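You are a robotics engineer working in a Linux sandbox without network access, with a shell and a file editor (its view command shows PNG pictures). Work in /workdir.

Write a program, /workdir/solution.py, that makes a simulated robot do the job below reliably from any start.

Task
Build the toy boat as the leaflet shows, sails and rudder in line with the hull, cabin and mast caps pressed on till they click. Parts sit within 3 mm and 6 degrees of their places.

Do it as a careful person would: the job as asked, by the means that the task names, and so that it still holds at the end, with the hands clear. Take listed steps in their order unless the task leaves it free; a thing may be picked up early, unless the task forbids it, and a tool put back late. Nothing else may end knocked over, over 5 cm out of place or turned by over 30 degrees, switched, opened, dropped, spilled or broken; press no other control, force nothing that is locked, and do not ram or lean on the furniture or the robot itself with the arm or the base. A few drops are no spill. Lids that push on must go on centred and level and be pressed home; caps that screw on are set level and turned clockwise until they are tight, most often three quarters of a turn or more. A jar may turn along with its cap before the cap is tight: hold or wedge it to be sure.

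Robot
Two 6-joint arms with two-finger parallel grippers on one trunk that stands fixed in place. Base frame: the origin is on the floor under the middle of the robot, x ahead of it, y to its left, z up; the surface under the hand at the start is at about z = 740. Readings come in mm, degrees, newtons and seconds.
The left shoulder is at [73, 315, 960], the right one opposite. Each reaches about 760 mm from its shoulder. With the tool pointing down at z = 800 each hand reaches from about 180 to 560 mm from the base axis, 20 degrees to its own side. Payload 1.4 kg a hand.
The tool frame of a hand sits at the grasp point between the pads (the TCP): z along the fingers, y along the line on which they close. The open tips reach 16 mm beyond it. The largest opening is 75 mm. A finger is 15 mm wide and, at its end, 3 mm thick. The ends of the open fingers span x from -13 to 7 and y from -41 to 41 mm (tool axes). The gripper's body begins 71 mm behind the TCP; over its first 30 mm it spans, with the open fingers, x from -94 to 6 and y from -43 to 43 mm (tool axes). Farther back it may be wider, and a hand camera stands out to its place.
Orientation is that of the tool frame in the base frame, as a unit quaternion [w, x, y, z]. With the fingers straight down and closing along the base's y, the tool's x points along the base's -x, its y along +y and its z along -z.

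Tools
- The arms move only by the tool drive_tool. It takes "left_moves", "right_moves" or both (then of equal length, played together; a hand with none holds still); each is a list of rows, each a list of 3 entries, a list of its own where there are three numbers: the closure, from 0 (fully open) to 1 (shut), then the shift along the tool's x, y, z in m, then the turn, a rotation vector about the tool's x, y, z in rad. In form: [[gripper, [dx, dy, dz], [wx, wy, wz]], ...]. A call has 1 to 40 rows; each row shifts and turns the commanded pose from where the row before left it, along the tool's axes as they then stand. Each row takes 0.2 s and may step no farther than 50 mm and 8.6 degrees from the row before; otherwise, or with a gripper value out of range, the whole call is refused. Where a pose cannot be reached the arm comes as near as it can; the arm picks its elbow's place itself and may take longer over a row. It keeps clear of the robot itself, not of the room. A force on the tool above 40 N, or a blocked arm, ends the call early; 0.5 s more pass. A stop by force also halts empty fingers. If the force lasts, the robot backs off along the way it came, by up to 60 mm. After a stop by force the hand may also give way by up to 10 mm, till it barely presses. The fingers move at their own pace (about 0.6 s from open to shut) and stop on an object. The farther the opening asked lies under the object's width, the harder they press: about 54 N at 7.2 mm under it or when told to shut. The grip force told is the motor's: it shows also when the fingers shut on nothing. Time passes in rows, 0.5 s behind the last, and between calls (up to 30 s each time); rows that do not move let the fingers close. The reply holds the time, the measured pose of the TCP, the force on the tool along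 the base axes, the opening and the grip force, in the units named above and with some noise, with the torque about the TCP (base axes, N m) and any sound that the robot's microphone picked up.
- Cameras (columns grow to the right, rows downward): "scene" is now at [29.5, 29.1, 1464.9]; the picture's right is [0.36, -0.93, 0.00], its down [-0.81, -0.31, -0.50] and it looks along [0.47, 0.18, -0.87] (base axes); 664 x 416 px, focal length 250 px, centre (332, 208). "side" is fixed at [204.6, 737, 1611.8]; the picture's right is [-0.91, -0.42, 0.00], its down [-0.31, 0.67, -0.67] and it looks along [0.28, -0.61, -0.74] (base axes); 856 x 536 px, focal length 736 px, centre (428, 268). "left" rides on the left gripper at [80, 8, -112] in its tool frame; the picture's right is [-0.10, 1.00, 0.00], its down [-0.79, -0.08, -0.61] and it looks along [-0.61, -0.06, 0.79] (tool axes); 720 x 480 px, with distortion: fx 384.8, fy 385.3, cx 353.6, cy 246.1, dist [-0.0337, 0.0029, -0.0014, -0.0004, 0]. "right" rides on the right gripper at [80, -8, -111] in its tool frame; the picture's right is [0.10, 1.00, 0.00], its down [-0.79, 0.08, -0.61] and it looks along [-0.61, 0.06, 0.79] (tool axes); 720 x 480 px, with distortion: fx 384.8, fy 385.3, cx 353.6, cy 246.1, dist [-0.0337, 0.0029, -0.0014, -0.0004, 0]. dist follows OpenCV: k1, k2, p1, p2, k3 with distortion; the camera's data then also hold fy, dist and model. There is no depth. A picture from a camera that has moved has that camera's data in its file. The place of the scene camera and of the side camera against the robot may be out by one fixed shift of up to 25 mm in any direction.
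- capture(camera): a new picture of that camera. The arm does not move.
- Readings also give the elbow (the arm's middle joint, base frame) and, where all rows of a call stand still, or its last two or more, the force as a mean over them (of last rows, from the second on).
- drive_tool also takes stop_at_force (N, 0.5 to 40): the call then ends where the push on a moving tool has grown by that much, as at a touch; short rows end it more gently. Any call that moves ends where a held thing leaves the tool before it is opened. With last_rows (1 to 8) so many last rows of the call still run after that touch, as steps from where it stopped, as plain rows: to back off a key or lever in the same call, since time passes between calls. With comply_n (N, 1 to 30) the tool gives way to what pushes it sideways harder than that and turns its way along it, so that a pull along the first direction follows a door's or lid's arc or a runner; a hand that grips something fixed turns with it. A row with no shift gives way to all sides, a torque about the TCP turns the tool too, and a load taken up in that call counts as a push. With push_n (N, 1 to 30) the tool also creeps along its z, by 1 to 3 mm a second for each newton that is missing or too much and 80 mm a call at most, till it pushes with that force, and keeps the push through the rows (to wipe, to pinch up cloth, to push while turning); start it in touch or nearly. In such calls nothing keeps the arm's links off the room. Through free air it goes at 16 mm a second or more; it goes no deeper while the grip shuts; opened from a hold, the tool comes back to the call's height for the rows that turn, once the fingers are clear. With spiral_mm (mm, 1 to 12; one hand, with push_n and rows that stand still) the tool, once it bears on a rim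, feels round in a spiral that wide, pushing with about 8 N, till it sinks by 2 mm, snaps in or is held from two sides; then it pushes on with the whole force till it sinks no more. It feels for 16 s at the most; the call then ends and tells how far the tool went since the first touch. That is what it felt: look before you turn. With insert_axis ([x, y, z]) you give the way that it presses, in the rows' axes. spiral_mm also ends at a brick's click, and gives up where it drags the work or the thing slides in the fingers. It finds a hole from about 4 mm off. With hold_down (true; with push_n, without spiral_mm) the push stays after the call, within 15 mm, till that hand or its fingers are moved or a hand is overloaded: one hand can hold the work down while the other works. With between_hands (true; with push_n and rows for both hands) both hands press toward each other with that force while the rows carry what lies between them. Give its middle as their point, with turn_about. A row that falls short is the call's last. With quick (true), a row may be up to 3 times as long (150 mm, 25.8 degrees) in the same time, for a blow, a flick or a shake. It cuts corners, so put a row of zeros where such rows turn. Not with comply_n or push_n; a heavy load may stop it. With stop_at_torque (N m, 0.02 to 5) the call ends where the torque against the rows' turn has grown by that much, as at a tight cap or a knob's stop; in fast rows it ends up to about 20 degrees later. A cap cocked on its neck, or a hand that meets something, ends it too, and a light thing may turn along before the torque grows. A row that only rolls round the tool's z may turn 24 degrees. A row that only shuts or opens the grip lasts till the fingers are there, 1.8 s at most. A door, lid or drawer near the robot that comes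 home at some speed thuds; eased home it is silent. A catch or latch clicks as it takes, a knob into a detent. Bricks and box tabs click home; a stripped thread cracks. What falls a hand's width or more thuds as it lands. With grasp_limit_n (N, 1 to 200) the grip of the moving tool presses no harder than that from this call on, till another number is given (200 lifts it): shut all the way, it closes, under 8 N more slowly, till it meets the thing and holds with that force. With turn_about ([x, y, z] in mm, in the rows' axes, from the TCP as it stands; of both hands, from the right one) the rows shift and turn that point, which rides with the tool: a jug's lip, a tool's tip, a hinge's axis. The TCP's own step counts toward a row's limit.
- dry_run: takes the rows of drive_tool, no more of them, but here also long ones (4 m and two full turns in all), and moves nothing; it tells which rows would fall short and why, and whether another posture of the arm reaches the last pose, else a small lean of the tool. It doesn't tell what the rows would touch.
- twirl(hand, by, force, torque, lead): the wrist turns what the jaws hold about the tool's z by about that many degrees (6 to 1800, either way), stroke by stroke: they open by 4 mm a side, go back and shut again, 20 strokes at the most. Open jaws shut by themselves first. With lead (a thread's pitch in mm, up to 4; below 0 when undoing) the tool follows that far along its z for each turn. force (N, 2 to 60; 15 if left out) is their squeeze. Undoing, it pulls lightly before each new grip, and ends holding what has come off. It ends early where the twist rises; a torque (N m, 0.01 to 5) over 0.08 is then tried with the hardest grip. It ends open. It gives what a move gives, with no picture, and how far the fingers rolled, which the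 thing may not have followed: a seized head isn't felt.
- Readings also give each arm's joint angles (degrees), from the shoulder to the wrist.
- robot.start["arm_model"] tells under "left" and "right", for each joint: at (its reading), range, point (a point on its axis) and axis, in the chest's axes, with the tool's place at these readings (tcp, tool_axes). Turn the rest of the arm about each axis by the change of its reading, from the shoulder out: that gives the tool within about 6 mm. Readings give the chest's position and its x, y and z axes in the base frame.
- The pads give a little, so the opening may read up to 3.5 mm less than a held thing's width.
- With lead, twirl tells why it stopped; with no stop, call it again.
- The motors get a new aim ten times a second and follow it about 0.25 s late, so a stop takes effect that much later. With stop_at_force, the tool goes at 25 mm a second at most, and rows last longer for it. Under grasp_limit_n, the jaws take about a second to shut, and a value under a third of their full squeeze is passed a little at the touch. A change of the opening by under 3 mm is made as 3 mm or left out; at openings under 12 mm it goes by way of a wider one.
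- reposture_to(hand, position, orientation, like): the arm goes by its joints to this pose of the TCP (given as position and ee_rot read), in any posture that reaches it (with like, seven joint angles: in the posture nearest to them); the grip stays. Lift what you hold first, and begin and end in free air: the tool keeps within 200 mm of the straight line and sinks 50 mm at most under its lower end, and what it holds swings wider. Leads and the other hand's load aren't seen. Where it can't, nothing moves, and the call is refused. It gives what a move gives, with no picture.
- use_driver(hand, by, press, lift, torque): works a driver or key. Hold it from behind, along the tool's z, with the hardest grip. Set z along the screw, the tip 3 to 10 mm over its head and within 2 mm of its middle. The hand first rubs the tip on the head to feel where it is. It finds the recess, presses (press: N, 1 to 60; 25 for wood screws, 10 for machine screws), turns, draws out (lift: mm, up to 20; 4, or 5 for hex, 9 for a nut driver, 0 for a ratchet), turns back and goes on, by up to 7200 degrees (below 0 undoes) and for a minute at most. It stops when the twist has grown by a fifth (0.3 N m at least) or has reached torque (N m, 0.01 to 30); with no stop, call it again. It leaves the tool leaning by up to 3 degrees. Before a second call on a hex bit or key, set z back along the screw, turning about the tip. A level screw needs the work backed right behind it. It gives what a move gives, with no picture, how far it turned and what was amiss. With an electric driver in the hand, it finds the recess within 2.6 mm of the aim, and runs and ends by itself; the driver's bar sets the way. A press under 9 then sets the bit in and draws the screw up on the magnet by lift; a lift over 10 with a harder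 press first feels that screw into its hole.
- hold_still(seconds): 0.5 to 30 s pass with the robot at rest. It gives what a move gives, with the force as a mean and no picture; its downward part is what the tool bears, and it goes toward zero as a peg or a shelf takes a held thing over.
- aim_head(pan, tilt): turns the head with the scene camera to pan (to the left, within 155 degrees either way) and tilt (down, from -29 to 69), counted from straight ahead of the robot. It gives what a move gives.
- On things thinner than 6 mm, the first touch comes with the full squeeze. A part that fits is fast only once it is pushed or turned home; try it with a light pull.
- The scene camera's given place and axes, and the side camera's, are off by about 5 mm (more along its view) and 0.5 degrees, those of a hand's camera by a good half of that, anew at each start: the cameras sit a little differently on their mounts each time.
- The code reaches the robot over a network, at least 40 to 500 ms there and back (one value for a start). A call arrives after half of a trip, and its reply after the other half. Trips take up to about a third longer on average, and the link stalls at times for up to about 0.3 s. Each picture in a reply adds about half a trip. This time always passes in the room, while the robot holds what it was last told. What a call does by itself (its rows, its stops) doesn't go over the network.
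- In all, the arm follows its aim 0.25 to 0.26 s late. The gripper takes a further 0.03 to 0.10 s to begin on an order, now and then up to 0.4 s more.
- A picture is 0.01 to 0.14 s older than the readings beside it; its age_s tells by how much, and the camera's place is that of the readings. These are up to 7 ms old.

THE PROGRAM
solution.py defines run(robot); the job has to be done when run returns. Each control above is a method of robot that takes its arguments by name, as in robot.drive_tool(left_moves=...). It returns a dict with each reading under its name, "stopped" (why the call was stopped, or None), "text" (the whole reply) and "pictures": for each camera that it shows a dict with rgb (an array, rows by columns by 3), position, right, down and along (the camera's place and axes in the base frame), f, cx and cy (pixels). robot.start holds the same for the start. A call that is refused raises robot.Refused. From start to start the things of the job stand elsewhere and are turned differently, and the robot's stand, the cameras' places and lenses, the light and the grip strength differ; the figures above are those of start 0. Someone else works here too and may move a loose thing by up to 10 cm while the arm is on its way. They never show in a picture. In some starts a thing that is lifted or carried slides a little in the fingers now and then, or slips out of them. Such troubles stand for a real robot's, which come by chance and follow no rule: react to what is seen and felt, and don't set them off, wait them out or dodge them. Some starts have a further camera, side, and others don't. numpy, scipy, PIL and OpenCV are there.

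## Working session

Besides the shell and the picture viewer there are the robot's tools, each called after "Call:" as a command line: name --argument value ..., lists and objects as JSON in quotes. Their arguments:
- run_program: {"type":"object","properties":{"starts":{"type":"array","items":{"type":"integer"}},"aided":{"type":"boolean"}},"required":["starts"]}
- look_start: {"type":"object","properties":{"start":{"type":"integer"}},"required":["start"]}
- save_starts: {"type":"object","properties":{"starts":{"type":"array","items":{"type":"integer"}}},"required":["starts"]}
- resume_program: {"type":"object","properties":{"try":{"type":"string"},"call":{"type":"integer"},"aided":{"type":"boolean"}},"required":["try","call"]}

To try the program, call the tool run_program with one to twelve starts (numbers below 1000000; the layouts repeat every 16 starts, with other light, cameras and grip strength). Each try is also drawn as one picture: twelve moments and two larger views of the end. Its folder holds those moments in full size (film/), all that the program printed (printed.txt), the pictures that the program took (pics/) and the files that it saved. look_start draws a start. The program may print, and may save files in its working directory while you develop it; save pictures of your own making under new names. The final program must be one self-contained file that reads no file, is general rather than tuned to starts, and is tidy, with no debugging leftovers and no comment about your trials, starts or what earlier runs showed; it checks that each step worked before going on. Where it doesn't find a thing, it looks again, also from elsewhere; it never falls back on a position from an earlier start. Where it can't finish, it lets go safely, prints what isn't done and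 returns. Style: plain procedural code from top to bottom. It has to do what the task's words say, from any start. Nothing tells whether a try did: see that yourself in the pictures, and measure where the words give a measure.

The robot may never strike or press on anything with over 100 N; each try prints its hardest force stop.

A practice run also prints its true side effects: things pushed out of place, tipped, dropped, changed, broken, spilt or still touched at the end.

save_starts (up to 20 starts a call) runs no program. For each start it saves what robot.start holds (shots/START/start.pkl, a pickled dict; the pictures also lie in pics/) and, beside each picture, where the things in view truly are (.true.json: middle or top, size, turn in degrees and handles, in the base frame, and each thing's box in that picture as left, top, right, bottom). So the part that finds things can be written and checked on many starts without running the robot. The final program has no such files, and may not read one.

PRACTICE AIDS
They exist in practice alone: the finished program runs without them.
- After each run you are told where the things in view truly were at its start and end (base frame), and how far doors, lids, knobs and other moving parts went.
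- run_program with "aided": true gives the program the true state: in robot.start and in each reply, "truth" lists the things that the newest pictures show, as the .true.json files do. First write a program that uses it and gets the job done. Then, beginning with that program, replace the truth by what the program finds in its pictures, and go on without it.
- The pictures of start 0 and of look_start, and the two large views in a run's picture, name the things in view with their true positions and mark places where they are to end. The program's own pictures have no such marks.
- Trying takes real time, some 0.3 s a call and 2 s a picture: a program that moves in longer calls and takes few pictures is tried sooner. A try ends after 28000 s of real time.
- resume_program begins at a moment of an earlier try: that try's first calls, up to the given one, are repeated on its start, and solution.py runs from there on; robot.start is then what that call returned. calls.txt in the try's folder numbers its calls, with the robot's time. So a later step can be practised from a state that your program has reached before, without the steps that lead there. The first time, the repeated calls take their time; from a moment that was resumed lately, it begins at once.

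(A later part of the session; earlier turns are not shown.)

```bash
cd /workdir && cat src/f_look.py && sed -n 1,400p src/c_fit.py
```

```text
# ---------------------------------------------------------------- looking

TABLE_AREA = np.array([[225.0, -680.0], [715.0, 700.0]])


def make_view(picture, eye, camera):
    """A picture with its camera's data, its colours scaled so that the table is a plain grey of 1."""
    view = Bag(rgb=picture["rgb"].astype(np.float32), fx=picture["f"], fy=picture.get("fy", picture["f"]),
               cx=picture["cx"], cy=picture["cy"], dist=np.array(picture.get("dist", [0] * 5), float), eye=eye, maps={},
               arms=None)
    pixels = project(view, grid(range(260, 720, 15), range(-560, 600, 15), [TABLE]))
    colours = sample(view.rgb, pixels)[inside(view, pixels)]
    grey = colours[(colours.min(1) > 0.75 * colours.max(1)) & (colours.min(1) > 65)]
    if len(grey) > 30:
        camera.balance = np.median(grey, 0)
    view.rgb /= camera.balance
    return view


def snap(cell, arm):
    picture = cell.robot.capture(camera=arm.name)["pictures"][arm.name]
    set_reading(arm, arm.skew @ camera_pose(picture) @ inv(arm.mount))
    return make_view(picture, arm.eye, arm)


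def snap_scene(cell):
    picture = cell.robot.capture(camera="scene")["pictures"]["scene"]
    cell.head.eye.T = camera_pose(picture)
    return make_view(picture, loosen(cell.head.eye, 3, 0.4), cell.head)


def family(cell, thing):
    """A thing and all that sits on it."""
    return [t for t in cell.things if thing in lineage(t)]


def unsettle(cell, base, mm):
    """A thing on the table may have shifted by about so much, and the rigging on it may have swayed."""
    stir(base, (mm, mm, 0), (0, 0, mm / 2))
    for part in family(cell, base):
        if part.home is not None and part.parent:
            stir(part, 0, (0, 0, mm / 2) if part.period else (mm / 6, mm / 6, 0))


def in_sight(cell, view):
    """All that may show in a picture."""
    arms = view.arms or [body for arm in cell.arms for body in arm.hand + arm.limbs * (view.eye is not arm.eye)]
    return [t for t in cell.things if t.known] + arms


def reaches_for(view, bodies):
    """How far to search for edges, round by round, given how well the bodies' places are known."""
    pixels = max(np.linalg.norm(doubt(body, view.eye) * np.r_[1, 1, 1, np.full(3, size_of(body) / 70)]) * view.fx
                 / np.linalg.norm(world(body)[:3, 3] - world(view.eye)[:3, 3]) for body in bodies)
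    return [reach for reach in (20, 14, 10) if reach < 2.2 * pixels] + [6, 4, 2]


def size_of(body):
    return max(np.linalg.norm(s.v, axis=1).max() for s in body.shape)


def upright(T):
    return T[2, 2] > 0.9


def on_table(thing, T, mm, degrees):
    """Note that a thing rests about here on the table."""
    thing.parent, thing.T, thing.known = None, T, True
    lying = 1 - upright(T)
    loosen(thing, (mm, mm, 0.2 + lying), (0.1 + 2 * lying, 0.1 + 2 * lying, degrees), pose(middle(thing), T[:3, :3].T))


def middle(thing):
    corners = np.vstack([s.v for s in thing.shape])
    return (corners.min(0) + corners.max(0)) / 2


def resting(thing, turn):
    """The pose, over the point of the table under its middle, of a thing that rests there turned in this way."""
    T = pose(R=rot(turn)) @ pose(-middle(thing) * np.any(turn))
    return pose(-apply(T, np.vstack([s.v for s in thing.shape]))[:, 2].min() * UP) @ T


def sweep(cell, view, thing, area, rest):
    """Poses within an area of the table at which a thing, resting in this way, matches the colours."""
    bodies, was = family(cell, thing), (thing.parent, thing.T)
    thing.parent, thing.T = None, rest
    corners = np.vstack([apply(world(b), s.v) for b in bodies for s in b.shape])
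    level, radius = TABLE + min(0.7 * corners[:, 2].max(), 40), np.linalg.norm(corners, axis=1).max()
    step = np.clip(radius / 14, 2.0, 6.0)
    pad = int(1.5 * radius / step) + 4
    xs, ys = (np.arange(area[0, i] - pad * step, area[1, i] + pad * step, step) for i in (0, 1))
    cells = grid(xs, ys, [level])
    pixels, p = project(view, cells), apply(inv(world(view.eye)), cells)
    rays, seen = p[:, :2] / np.maximum(p[:, 2:], 1), inside(view, pixels) & (p[:, 2] > 20)
    hidden = cast(view, [b for b in in_sight(cell, view) if b not in bodies and b.name != "limb"], rays[seen])[0]
    seen[seen] = hidden > p[seen, 2] - 12
    paints = {PAINT[s.paint] for b in bodies for s in b.shape} - {PAINT["dark"]}
    maps = {k: (sample(likeness(view, k), pixels) * seen).reshape(len(xs), -1) for k in paints}
    rays, seen, found = rays.reshape(len(xs), -1, 2), seen.reshape(len(xs), -1), []
    tiles = [np.array_split(np.arange(pad, len(a) - pad), 1 + int((len(a) - 2 * pad) * step / 260)) for a in (xs, ys)]
    yaws = range(0, max(thing.period, 1) if abs(rest[2, 2]) > 0.9 else 360, 10 if radius > 60 else 15)
    for rows, columns in ((r, c) for r in tiles[0] for c in tiles[1]):
        window = np.s_[rows[0] - pad:rows[-1] + pad + 1, columns[0] - pad:columns[-1] + pad + 1]
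        if not any(m[window].max() > 0.4 for m in maps.values()):
            continue
        i, j = rows[len(rows) // 2], columns[len(columns) // 2]
        for yaw in yaws:
            thing.T = placed(xs[i], ys[j], TABLE, yaw) @ rest
            paint = cast(view, bodies, rays[i - pad:i + pad + 1, j - pad:j + pad + 1].reshape(-1, 2))[1].reshape(2 * pad + 1, -1)
            score = 0
            for k in paints:
                mask = (paint == k).astype(np.uint8)
                ring = cv2.dilate(mask, np.ones((7, 7), np.uint8)) * (paint == 0)
                if mask.any():
                    kernel = (mask - ring * min(mask.sum() / max(ring.sum(), 1), 2.0)) / (paint > 0).sum()
                    score = score + cv2.matchTemplate(maps[k][window], kernel.astype(np.float32), cv2.TM_CCORR)
            if np.ndim(score):
                peaks = (score == cv2.dilate(score, np.ones((7, 7), np.uint8))) & (score > 0.15)
                found += [(score[a, b], placed(xs[rows[a]], ys[columns[b]], TABLE, yaw) @ rest) for a, b in np.argwhere(peaks)]
    thing.parent, thing.T = was
    best = []
    for score, T in sorted(found, key=lambda entry: -entry[0]):
        if len(best) < 4 and score > 0.6 * (best[0][0] if best else 0) and all(apart(T, other) > 50 for _, other in best):
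            best.append((score, T))
    return best


def has_room(cell, thing):
    """Whether a part, where it is thought to be, stays out of all other things."""
    points = apply(world(thing), np.vstack([skin(thing.shape, 10), middle(thing)]))
    others = [t for t in cell.things if t.known and t is not thing]
    return thing in (cell.hull, cell.block) or gaps(points[None], 0, others).min() > -5


def seek(cell, view, thing, area=TABLE_AREA, rests=(pose(),)):
    """Search a picture for a thing that rests on the table in one of these ways. Returns whether it was found."""
    bodies, memory, best = family(cell, thing), remember(), None
    for body in bodies:
        body.known = True
    shown = in_sight(cell, view)
    for score, T in [entry for rest in rests for entry in sweep(cell, view, thing, area, rest)]:
        on_table(thing, T, 40, 8)
        large = size_of(thing) * view.fx > 25 * np.linalg.norm((T - world(view.eye))[:3, 3])
        lines = fit([(view, bodies, shown)], (10, 6, 4, 3, 2) if large else (5, 3, 2, 2))
        good, share = support(lines, bodies)
        note("seek", thing, score, good, share, view, lines)
        merit, share = share + score + 0.15 * upright(T), max(share, support(lines, [thing])[1] - 0.1)
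        if good >= 12 and share > 0.72 and merit > (best[0] if best else 0) and has_room(cell, thing):
            best = merit, remember()
        recall(memory)
    if best:
        recall(best[1])
    for body in bodies:
        body.known = best is not None
    return best is not None


def match(cell, views, things):
    """Fit these things, with all that sits on them, in all the pictures at once."""
    bodies = [body for thing in things for body in family(cell, thing) if body.known]
    lines = fit([(view, bodies, in_sight(cell, view)) for view in views],
                max((reaches_for(view, bodies) for view in views), key=len))
    note("look", views, lines, bodies)
    return lines


def belied(lines, thing):
    """Whether the pictures show that a thing is not where it is thought to be."""
    expected = sum(o.weight.sum() for o in lines if o.body is thing)
    return expected >= 12 and support(lines, [thing])[1] < (0.5 if thing.parent or not upright(thing.T) else 0.66)


def belied_once(lines, thing):
    """Whether any one of the pictures shows so."""
    return any(belied([o], thing) for o in lines)


def regain(cell, views, thing):
    """Find how a thing has slid and swung between the fingers. Most likely it has sunk a little."""
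    slides = grid(span(15, 3), [0], span(24, 3), [0], span(60, 4), [0])
    moves, tool_axes, memory = thing.pivot @ twist(slides) @ inv(thing.pivot), thing.T @ thing.pivot, remember()
    unlikely = 0.004 * np.linalg.norm(slides + np.r_[7 * world(thing.parent)[2, :3], 0, 0, 0], axis=1)
    score, guesses = -unlikely, []
    for view in views:
        T = inv(world(view.eye)) @ world(thing)
        score = score + rate(view, [thing], in_sight(cell, view), T @ moves @ inv(T), 2.0)
    for i in (unlikely.argmin() if k == 0 else score.argmax() for k in range(7)):
        score[np.linalg.norm(slides - slides[i], axis=1) < 9] = -np.inf
        thing.T = thing.T @ moves[i]
        loosen(thing, (3, 0.5, 3), (2.5, 4, 3.5), inv(thing.T) @ tool_axes)
        guess = remember()
        guesses.append((support(match(cell, views, [thing]), [thing])[1] - unlikely[i], guess))
        note("guess", slides[i, ::2], "%.2f" % guesses[-1][0])
        recall(memory)
    recall(max(guesses, key=lambda entry: entry[0])[1])


def study(cell, views, things):
    """Fit things on the table or in a hand, and find anew those that have moved. Returns the outlines."""
    memory = remember()
    for mm in (0, 4):  # the second time with allowance for a jump in the joints' play
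        for view in views:
            stir(view.eye.parent, mm, mm / 4)
        lines = match(cell, views, things)
        amiss = [thing for thing in things if (belied_once if thing.parent else belied)(lines, thing)]
        swayed = [mast for mast in cell.masts if mast.parent is cell.hull and belied_once(lines, family(cell, mast)[-1])]
        if not amiss + swayed:
            return lines
        recall(memory)
        if all(thing.parent for thing in amiss):
            break
    for mast in swayed:
        mast.T = placed(*mast.T[:3, 3], yaw_of(mast.T))
        loosen(mast, 0.3, (2.2, 2.2, 0))
    for thing in amiss:
        was = thing.T
        if thing.parent:
            regain(cell, views, thing)
            continue
        if not any(seek(cell, view, thing, was[:2, 3] + [[-130], [130]], thing.rests) for view in views):
            raise Trouble(f"the {thing.name} is not where it was")
        turn = yaw_of(inv(was) @ thing.T)
        if upright(was) and upright(thing.T):
            thing.T = thing.T @ spun(wrap(turn, thing.period or 0.01) - turn)
        if apart(thing.T, was) > 16:
            raise Trouble(f"the {thing.name} has been moved")
    return match(cell, views, things)


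def look(cell, arms, things):
    return study(cell, [snap(cell, arm) for arm in arms], things)


def seen_on(cell, arms, thing, base, poses):
    """Whether these arms' cameras show a thing at one of these poses on another thing. If so, it is noted there."""
    views, memory, was = [snap(cell, arm) for arm in arms], remember(), (thing.parent, thing.known)
    thing.parent, thing.known, scores = base, True, []
    for thing.T in poses:
        scores.append(sum(rate(view, [thing], in_sight(cell, view), pose()[None])[0] for view in views))
    thing.T, play = poses[np.argmax(scores)], 0.4 if base.parent else 1.2
    loosen(thing, (play, play, 1.5), (play, play, 4 * bool(thing.period)), pose(middle(thing) * UP * bool(base.parent)))
    good, share = support(study(cell, views, [root_of(base)]), [thing])
    note("seen on", thing.name, base.name, good, "%.2f" % share)
    if good >= 12 and share > 0.6:
        return True
    recall(memory)
    thing.parent, thing.known = was
    return False


def look_round(cell, spot, **wishes):
    """Take one arm after the other to places from which it sees a spot, and name it there."""
    for swing in (0, 50, -50):
        for arm in sorted(cell.arms, key=lambda a: np.linalg.norm(spot - a.stand[:3, 3])):
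            travel(cell, other(cell, arm), PARKED)
            if go_look(cell, arm, spot, heading=bearing(arm, spot) + swing, **wishes):
                yield arm
                break


def seen_in_rack(cell, mast):
    """Whether a mast is seen in its hole in the block, where a jolt may have left it leaning and riding high."""
    leans, mouth = grid([0], [0], range(0, 24, 4), span(27, 1.5), span(27, 1.5), [0]), pose((0, 0, 26))
    moves, score, arms = mouth @ pose(R=rot(leans[:, 3:])) @ pose(leans[:, :3]) @ inv(mouth), 0, []
    for arm in look_round(cell, apply(world(cell.block) @ mast.home, (0, 0, 100))):
        view, arms, straight = snap(cell, arm), [arm], frame(mast.home, cell.block, mast.shape)
        unsettle(cell, cell.block, 3)
        study(cell, [view], [cell.block])
        T = inv(world(view.eye)) @ world(straight)
        score = score + rate(view, [straight], in_sight(cell, view) + [straight], T @ moves @ inv(T))
    note("leans", leans[np.argmax(score)], np.max(score))
    return arms and seen_on(cell, arms, mast, cell.block, [mast.home @ moves[score.argmax()]])


def lose(thing):
    """Note that a thing is no longer where it was thought to be."""
    thing.parent, thing.T, thing.known = None, world(thing), False


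def sight_landmarks(cell, arm, marks):
    """Learn the camera's mount from the open fingers, and the arm's errors from known things. Returns the view."""
    view = snap(cell, arm)
    shown = in_sight(cell, view)
    fit([(view, arm.fingers, shown)], (20, 14, 10, 6, 4, 2) if doubt(arm.eye, arm.tool).max() > 1 else (4, 2))
    memory = remember()
    for degrees in (min(12.0, 1 + 3 * doubt(arm.eye)[3:].max()), 12.0):
        turn_roughly(view, marks, shown, degrees)
        lines = fit([(view, marks, shown)], (20, 14, 10, 6, 4, 2))
        note("look", [view], lines, marks)
        good, share = support(lines, marks)
        if good > 80 and share > 0.6:
            return view
        recall(memory)
    return None


def survey(cell):
    """Find all things of the job, and learn by them how far the arms' readings are out."""
    left, right = cell.arms
    for arm in cell.arms:
        arm.closure = 0.0
        travel(cell, arm, PARKED)
    for pan, tilt in ((10, 56), (28, 52), (-15, 58), (5, 46)):
        cell.robot.aim_head(pan=pan, tilt=tilt)
        view = snap_scene(cell)
        if all([thing.known or seek(cell, view, thing) for thing in (cell.block, cell.hull)]):
            break
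    else:
        raise Trouble("the hull or the rigging block is not to be seen")
< truncated lines 312-418 >
..., (360, -20), (600, 200), (340, 200), (520, 500)]
    spots = [last[:2]] * bool(thing.T[2, 3]) + sorted(spots, key=lambda p: np.linalg.norm(p - last[:2]))
    for number, spot in enumerate(np.c_[spots, np.full(len(spots), TABLE + 30)]):
        for arm in sorted(cell.arms, key=lambda a: np.linalg.norm(spot - a.stand[:3, 3])):
            travel(cell, other(cell, arm), PARKED)
            if go_look(cell, arm, spot, distances=(330, 400, 470, 560), lowest=985, heading=bearing(arm, spot), pitch=0):
                if seek(cell, snap(cell, arm), thing, rests=thing.rests) and locate(cell, thing, apply(thing.T, middle(thing))):
                    return
        if number == 0 and locate(cell, thing, spot):
            return
    for base, x in ((cell.hull, -110), (cell.hull, 80), (cell.block, 0)):
        if base.known and locate(cell, thing, apply(world(base), (x, 0, 30))):
            return
    raise Trouble(f"the {thing.name} is not to be seen")
# ---------------------------------------------------------------- frames, and how well they are known

BELIEF = Bag(frames=[], cover=np.zeros((0, 0)))


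def frame(T, parent=None, shape=None, name=""):
    """A pose relative to a parent, which may carry a shape. Pictures correct it once it is loosened."""
    return Bag(T=T.copy(), parent=parent, shape=shape, name=name, slots=None, pivot=np.eye(4))


def stir(f, mm, degrees):
    """A frame may have moved by about so much, along and about the axes of its pivot."""
    BELIEF.cover[f.slots, f.slots] += np.r_[np.broadcast_to(mm, 3), np.broadcast_to(degrees, 3)] ** 2.0


def fade(f, share):
    BELIEF.cover[f.slots] *= share
    BELIEF.cover[:, f.slots] *= share


def loosen(f, mm, degrees, pivot=np.eye(4)):
    """Forget what was known of a frame, but that it is within about so much of where it is now, in the pivot's axes."""
    if f.slots is None:
        f.slots = len(BELIEF.cover) + np.arange(6)
        BELIEF.frames.append(f)
        BELIEF.cover = np.pad(BELIEF.cover, (0, 6))
    f.pivot = pivot
    fade(f, 0)
    stir(f, mm, degrees)
    return f


def remember():
    return [(f.T, f.pivot) for f in BELIEF.frames], BELIEF.cover.copy()


def recall(memory):
    for f, entry in zip(BELIEF.frames, memory[0]):
        f.T, f.pivot = entry
    n = len(memory[1])
    BELIEF.cover[:n], BELIEF.cover[:, :n] = 0, 0
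    BELIEF.cover[:n, :n] = memory[1]


def world(f):
    return f.T if f.parent is None else world(f.parent) @ f.T


def lineage(f):
    return [] if f is None else [f] + lineage(f.parent)


def root_of(f):
    return lineage(f)[-1]


def correct(poses, error):
    for f, (T, pivot), move in zip(BELIEF.frames, poses, twist(error.reshape(-1, 6))):
        f.T = T @ pivot @ move @ inv(pivot)


def influence(f, other):
    """How the errors of all frames shift and turn a frame against another one, in the frame's own axes."""
    G, back = np.zeros((6, len(BELIEF.cover))), inv(world(f))
    for sign, chain in ((1, lineage(f)), (-1, lineage(other))):
        for link in chain:
            if link.slots is not None:
                T = back @ world(link) @ link.pivot
                G[:3, link.slots[:3]] += sign * T[:3, :3]
                G[3:, link.slots[3:]] += sign * T[:3, :3]
                G[:3, link.slots[3:]] += sign * np.radians(np.cross(T[:3, 3], T[:3, :3].T)).T
    return G


def spread(f, other=None):
    """The covariance of a frame's place (mm) and turn (degrees) against another one, in its own axes."""
    G = influence(f, other)
    return G @ BELIEF.cover @ G.T


def doubt(f, other=None):
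    return np.sqrt(np.maximum(np.diag(spread(f, other)), 0))


# ---------------------------------------------------------------- fitting shapes to pictures

MODEL_ERROR = np.array([0.12, 0.12, 0.15, 0.12, 0.12, 0.12])
EDGE_BIAS = 0.7  # pixels by which blur and shade may widen or narrow a whole outline


def to_pixels(view, xy):
    """From points on the camera's plane z = 1 to pixels, with the lens's distortion."""
    k1, k2, p1, p2, k3 = view.dist
    x, y = xy[..., 0], xy[..., 1]
    r2 = np.minimum(x * x + y * y, 2.5)
    k = 1 + r2 * (k1 + r2 * (k2 + r2 * k3))
    return np.stack([view.cx + view.fx * (x * k + 2 * p1 * x * y + p2 * (r2 + 2 * x * x)),
                     view.cy + view.fy * (y * k + p1 * (r2 + 2 * y * y) + 2 * p2 * x * y)], -1)


def to_plane(view, pixels):
    K = np.array([[view.fx, 0, view.cx], [0, view.fy, view.cy], [0, 0, 1]])
    return cv2.undistortPoints(np.asarray(pixels, float).reshape(-1, 1, 2), K, view.dist).reshape(-1, 2)


def project(view, points):
    p = apply(inv(world(view.eye)), points)
    return to_pixels(view, p[..., :2] / np.maximum(p[..., 2:], 1.0))


def inside(view, pixels, margin=2):
    h, w = view.rgb.shape[:2]
    return ((pixels >= margin) & (pixels <= np.array([w, h]) - 1 - margin)).all(-1)


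def sample(image, pixels):
    flat = pixels.reshape(-1, 2).astype(np.float32)
    flat = np.vstack([flat, np.zeros((-len(flat) % 1000, 2), np.float32)]).reshape(-1, 1000, 2)
    out = cv2.remap(image, flat, None, cv2.INTER_LINEAR, borderMode=cv2.BORDER_REPLICATE)
    return out.reshape(-1, *image.shape[2:])[:pixels.size // 2].reshape(pixels.shape[:-1] + image.shape[2:])


def cast(view, bodies, xy):
    """For each ray of the camera, the depth, paint and owner (index in bodies) of the first solid hit."""
    rays = np.c_[xy, np.ones(len(xy))]
    depth, paint, owner = np.full(len(xy), np.inf), np.zeros(len(xy), int), np.full(len(xy), -1)
    eye = world(view.eye)
    for i, body in enumerate(bodies):
        T = inv(world(body)) @ eye
        origin, d = T[:3, 3], rays @ T[:3, :3].T
        ways = unit(d)
        for s in body.shape:
            c = s.centre - origin
            near = np.flatnonzero(ways @ c > np.sqrt(c @ c - s.radius ** 2) if c @ c > s.radius ** 2 else depth)
            if len(near) == 0:
                continue
            slope = d[near] @ s.normal.T
            t = (s.reach - s.normal @ origin) / np.where(np.abs(slope) < 1e-9, 1e-9, slope)
            enter = np.where(slope < 0, t, -np.inf).max(1)
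            hit = (enter < np.where(slope >= 0, t, np.inf).min(1)) & (enter > 0) & (enter < depth[near])
            depth[near[hit]], paint[near[hit]], owner[near[hit]] = enter[hit], PAINT[s.paint], i
    return depth, paint, owner


def outline(view, body, bodies, spacing=4.0):
    """Points on the visible outline of a body's solids, with the paints expected on either side."""
    T = inv(world(view.eye)) @ world(body)
    origin = inv(T)[:3, 3]
    found = []
    for number, s in enumerate(body.shape):
        if not s.weight:
            continue
        front = s.normal @ origin > s.offset
        e = s.edges[front[s.edges[:, 2]] != front[s.edges[:, 3]]]
        v = apply(T, s.v)
        e = e[(v[e[:, 0], 2] > 15) & (v[e[:, 1], 2] > 15)]
        if len(e) == 0:
            continue
        xy = v[:, :2] / np.maximum(v[:, 2:], 15)
        way = xy[e[:, 1]] - xy[e[:, 0]]
        length = np.minimum(np.linalg.norm(way, axis=1) * view.fx, 1500)
        total = np.cumsum(length)
        at = np.arange(spacing / 2, total[-1], spacing)
        k = np.searchsorted(total, at)
        t = 1 - (total[k] - at) / length[k]
        normal = unit(way[k] @ [[0, 1], [-1, 0]])
        normal *= np.sign(((xy[e[k, 0]] - xy.mean(0)) * normal).sum(1))[:, None]
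        found.append(np.c_[s.v[e[k, 0]] * (1 - t[:, None]) + s.v[e[k, 1]] * t[:, None], normal,
                           np.tile([PAINT[s.paint], s.weight, number], (len(k), 1)), e[k, :2], t])
    rows = np.vstack(found) if found else np.zeros((0, 11))
    p = apply(T, rows[:, :3])
    xy = p[:, :2] / p[:, 2:]
    keep = inside(view, to_pixels(view, xy), 4)
    rows, p, xy = rows[keep], p[keep], xy[keep]
    step = rows[:, 3:5] / view.fx
    depth, paint, owner = (a.reshape(4, -1) for a in
                           cast(view, bodies, np.vstack([xy + k * step for k in (-0.15, 0.7, -2.0, 2.5)])))
    me = [b is body for b in bodies].index(True)
    keep = ((paint[0] == rows[:, 5]) & (owner[0] == me) & (depth[0] > p[:, 2] - 6) & (depth[1] > p[:, 2] - 3)
            & (paint[2] == paint[0]) & (paint[3] == paint[1]) & (paint[0] != paint[1]))
    rows = rows[keep]
    return Bag(view=view, body=body, point=rows[:, :3], normal=rows[:, 3:5], xy=xy[keep], weight=rows[:, 6],
               inner=paint[0, keep], outer=paint[1, keep], source=rows[:, 7:])


def tones(rgb):
    """Brightness (log) and two hue coordinates of colours that are scaled so that the table is 1."""
    total = rgb.sum(-1) + 0.24
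    return np.stack([np.log(total / 3), (rgb[..., 0] - rgb[..., 1]) / total, (rgb[..., 1] - rgb[..., 2]) / total], -1)


def unlike(tone, paint):
    """Squared distance of tones from those of a paint, in its own spreads."""
    return ((((tone - TONE_MEAN[paint])[..., None, :] @ TONE_WHITEN[paint])[..., 0, :]) ** 2).sum(-1)


def edge_scores(o, reach):
    """How well each place along the normals of an outline looks like the edge that is expected."""
    s = np.arange(-reach - 4, reach + 4.01, 0.5)
    line = o.xy[:, None] + s[:, None] * o.normal[:, None] / o.view.fx
    across = (o.normal @ [[0, 1], [-1, 0]])[:, None] / o.view.fx
    rgb = sum(sample(o.view.rgb, to_pixels(o.view, line + k * across)) for k in (-1, 0, 1)) / 3
    inner, outer = (rgb[:, 3:-13] + rgb[:, 4:-12]) / 2, (rgb[:, 12:-4] + rgb[:, 13:-3]) / 2
    slope = np.linalg.norm(rgb[:, 9:-7] + rgb[:, 10:-6] - rgb[:, 7:-9] - rgb[:, 6:-10], axis=-1) / 2
    a, b = tones(inner), tones(outer)
    A, B = o.inner[:, None], o.outer[:, None]
    aa, bb = unlike(a, A), unlike(b, B)
    order = unlike(b, A) - aa + unlike(a, B) - bb
    fits = 1 / (1 + (aa / 10) ** 2) / np.where(B == 0, 1 + np.minimum(bb / 20, 1.5), 1 + (bb / 10) ** 2)
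    level = (inner + outer).mean(-1) / 2 + 0.3
    return s[8:-8], slope, fits * np.clip(0.4 + order / 10, 0, 1) * np.tanh(slope / level / 0.15)


def find_edges(o, reach):
    """Pick the edge for each point of an outline: its offset in pixels and how sure it is."""
    s, slope, score = edge_scores(o, reach)
    peak = (slope[:, 1:-1] >= slope[:, :-2]) & (slope[:, 1:-1] > slope[:, 2:])
    rank = peak * score[:, 1:-1] * np.sqrt(slope[:, 1:-1]) * np.exp(-0.7 * (s[1:-1] / reach) ** 2)
    k, i = rank.argmax(1) + 1, np.arange(len(rank))
    a, b, c = slope[i, k - 1], slope[i, k], slope[i, k + 1]
    o.shift = s[k] + 0.25 * np.clip((c - a) / np.maximum(2 * b - a - c, 1e-6), -1, 1)
    o.sure = score[i, k] * (rank.max(1) > 0)
    o.goal = (o.xy * o.normal).sum(1) + o.shift / o.view.fx


def residuals(o):
    """Pixel distances of an outline's points from their edges, and how a move of the body changes them."""
    T = inv(world(o.view.eye)) @ world(o.body)
    p = apply(T, o.point)
    along = (p[:, :2] * o.normal).sum(1) / p[:, 2]
    g = (np.c_[o.normal, -along] * o.view.fx / p[:, 2:]) @ T[:3, :3]
    return (along - o.goal) * o.view.fx, np.c_[g, np.radians(np.cross(o.point, g))]


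def fit(jobs, reaches=(10, 6, 3, 2)):
    """Correct the frames till the outlines of the bodies lie on the edges in the pictures.

    Each job is (view, bodies to fit, all bodies that may show). Returns the outlines.
    """
    before, P = remember()
    error, seen = np.zeros(len(P)), []
    for reach in reaches:
        lines = [outline(view, body, shown, 3.0 if reach < 5 else 5.0) for view, fitted, shown in jobs for body in fitted]
        seen = [o for o in lines if len(o.point)]
        if not seen:
            return seen
        for o in seen:
            find_edges(o, reach)
        G = np.vstack([influence(o.body, o.view.eye) for o in seen])
        for scale in np.array([0.6, 0.35, 0.2, 0.15]) * reach + 0.3:
            H, b = np.zeros((len(G), len(G))), np.zeros(len(G))
            for i, o in enumerate(seen):
                o.miss, J = residuals(o)
                w = o.weight * o.sure / (1 + (o.miss / scale) ** 2) ** 2 / (scale + 0.4) ** 2
                weighted, k = w[:, None] * (J - w @ J / (w.sum() + EDGE_BIAS ** -2)), slice(6 * i, 6 * i + 6)
                damp = np.linalg.inv(np.eye(6) + weighted.T @ J * MODEL_ERROR ** 2)
                H[k, k], b[k] = damp @ weighted.T @ J, damp @ weighted.T @ o.miss
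            gain = P @ G.T @ np.linalg.inv(np.eye(len(G)) + H @ G @ P @ G.T)
            error = gain @ (H @ G @ error - b)
            correct(before, error)
    P = P - gain @ H @ G @ P
    BELIEF.cover = (P + P.T) / 2
    return seen


def support(lines, bodies):
    """How many of the bodies' outline points lie on an edge, and their share of those in view."""
    good, total = 0.0, 0.0
    for o in (o for o in lines if o.body in bodies):
        sure = o.sure > 0.12
        bias = np.clip(np.median(np.r_[o.miss[sure], 0]), -EDGE_BIAS, EDGE_BIAS)
        good, total = good + o.weight @ (sure & (np.abs(o.miss - bias) < 1.2)), total + o.weight.sum()
    return good, good / max(total, 1)


def likeness(view, paint):
    """A picture of how much each pixel looks like a paint rather than like the table or the fingers."""
    if paint not in view.maps:
        if "tone" not in view.maps:
            view.maps["tone"] = tones(cv2.GaussianBlur(view.rgb, (0, 0), 0.8))
            view.maps["plain"] = np.minimum(*(unlike(view.maps["tone"], PAINT[p]) for p in ("table", "finger")))
        d = unlike(view.maps["tone"], paint)
        view.maps[paint] = (np.clip(0.5 + (view.maps["plain"] - d) / 8, 0, 1) / (1 + (d / 14) ** 2)).astype(np.float32)
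    return view.maps[paint]


def rate(view, bodies, shown, moves, gap=3.0):
    """How well the bodies' colours match the picture after each of these moves (in the camera's frame)."""
    score, count = np.zeros(len(moves)), 0
    for body in bodies:
        o = outline(view, body, shown, 4.0)
        p = apply(inv(world(view.eye)) @ world(body), o.point)
        step = np.c_[o.normal, np.zeros(len(p))] * p[:, 2:] * gap / view.fx
        thin = np.arange(len(p)) % (1 + len(p) // 150) == 0
        for paint in set(o.inner) - {PAINT["dark"]}:
            k = thin & (o.inner == paint)
            if not k.any():
                continue
            for sign in (-1, 1):
                q = (p[k] + sign * step[k]) @ moves[:, :3, :3].transpose(0, 2, 1) + moves[:, None, :3, 3]
                pixels = to_pixels(view, q[..., :2] / np.maximum(q[..., 2:], 1))
                score -= sign * (sample(likeness(view, paint), pixels) * inside(view, pixels)).sum(1)
            count += k.sum()
    return score / max(count, 1)


def turn_roughly(view, bodies, shown, degrees):
    """Turn a camera that may be out by so many degrees till the bodies lie on their colours."""
    turns = grid([0], [0], [0], span(degrees, 0.8), span(degrees, 0.8), span(degrees, 3.0))
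    best = -turns[rate(view, bodies, shown, twist(turns), 4.0).argmax()]
    G, (poses, P) = influence(view.eye, None), remember()
    correct(poses, P @ G.T @ np.linalg.solve(G @ P @ G.T + np.diag([9, 9, 9, 0.1, 0.1, 0.5]), best))
```

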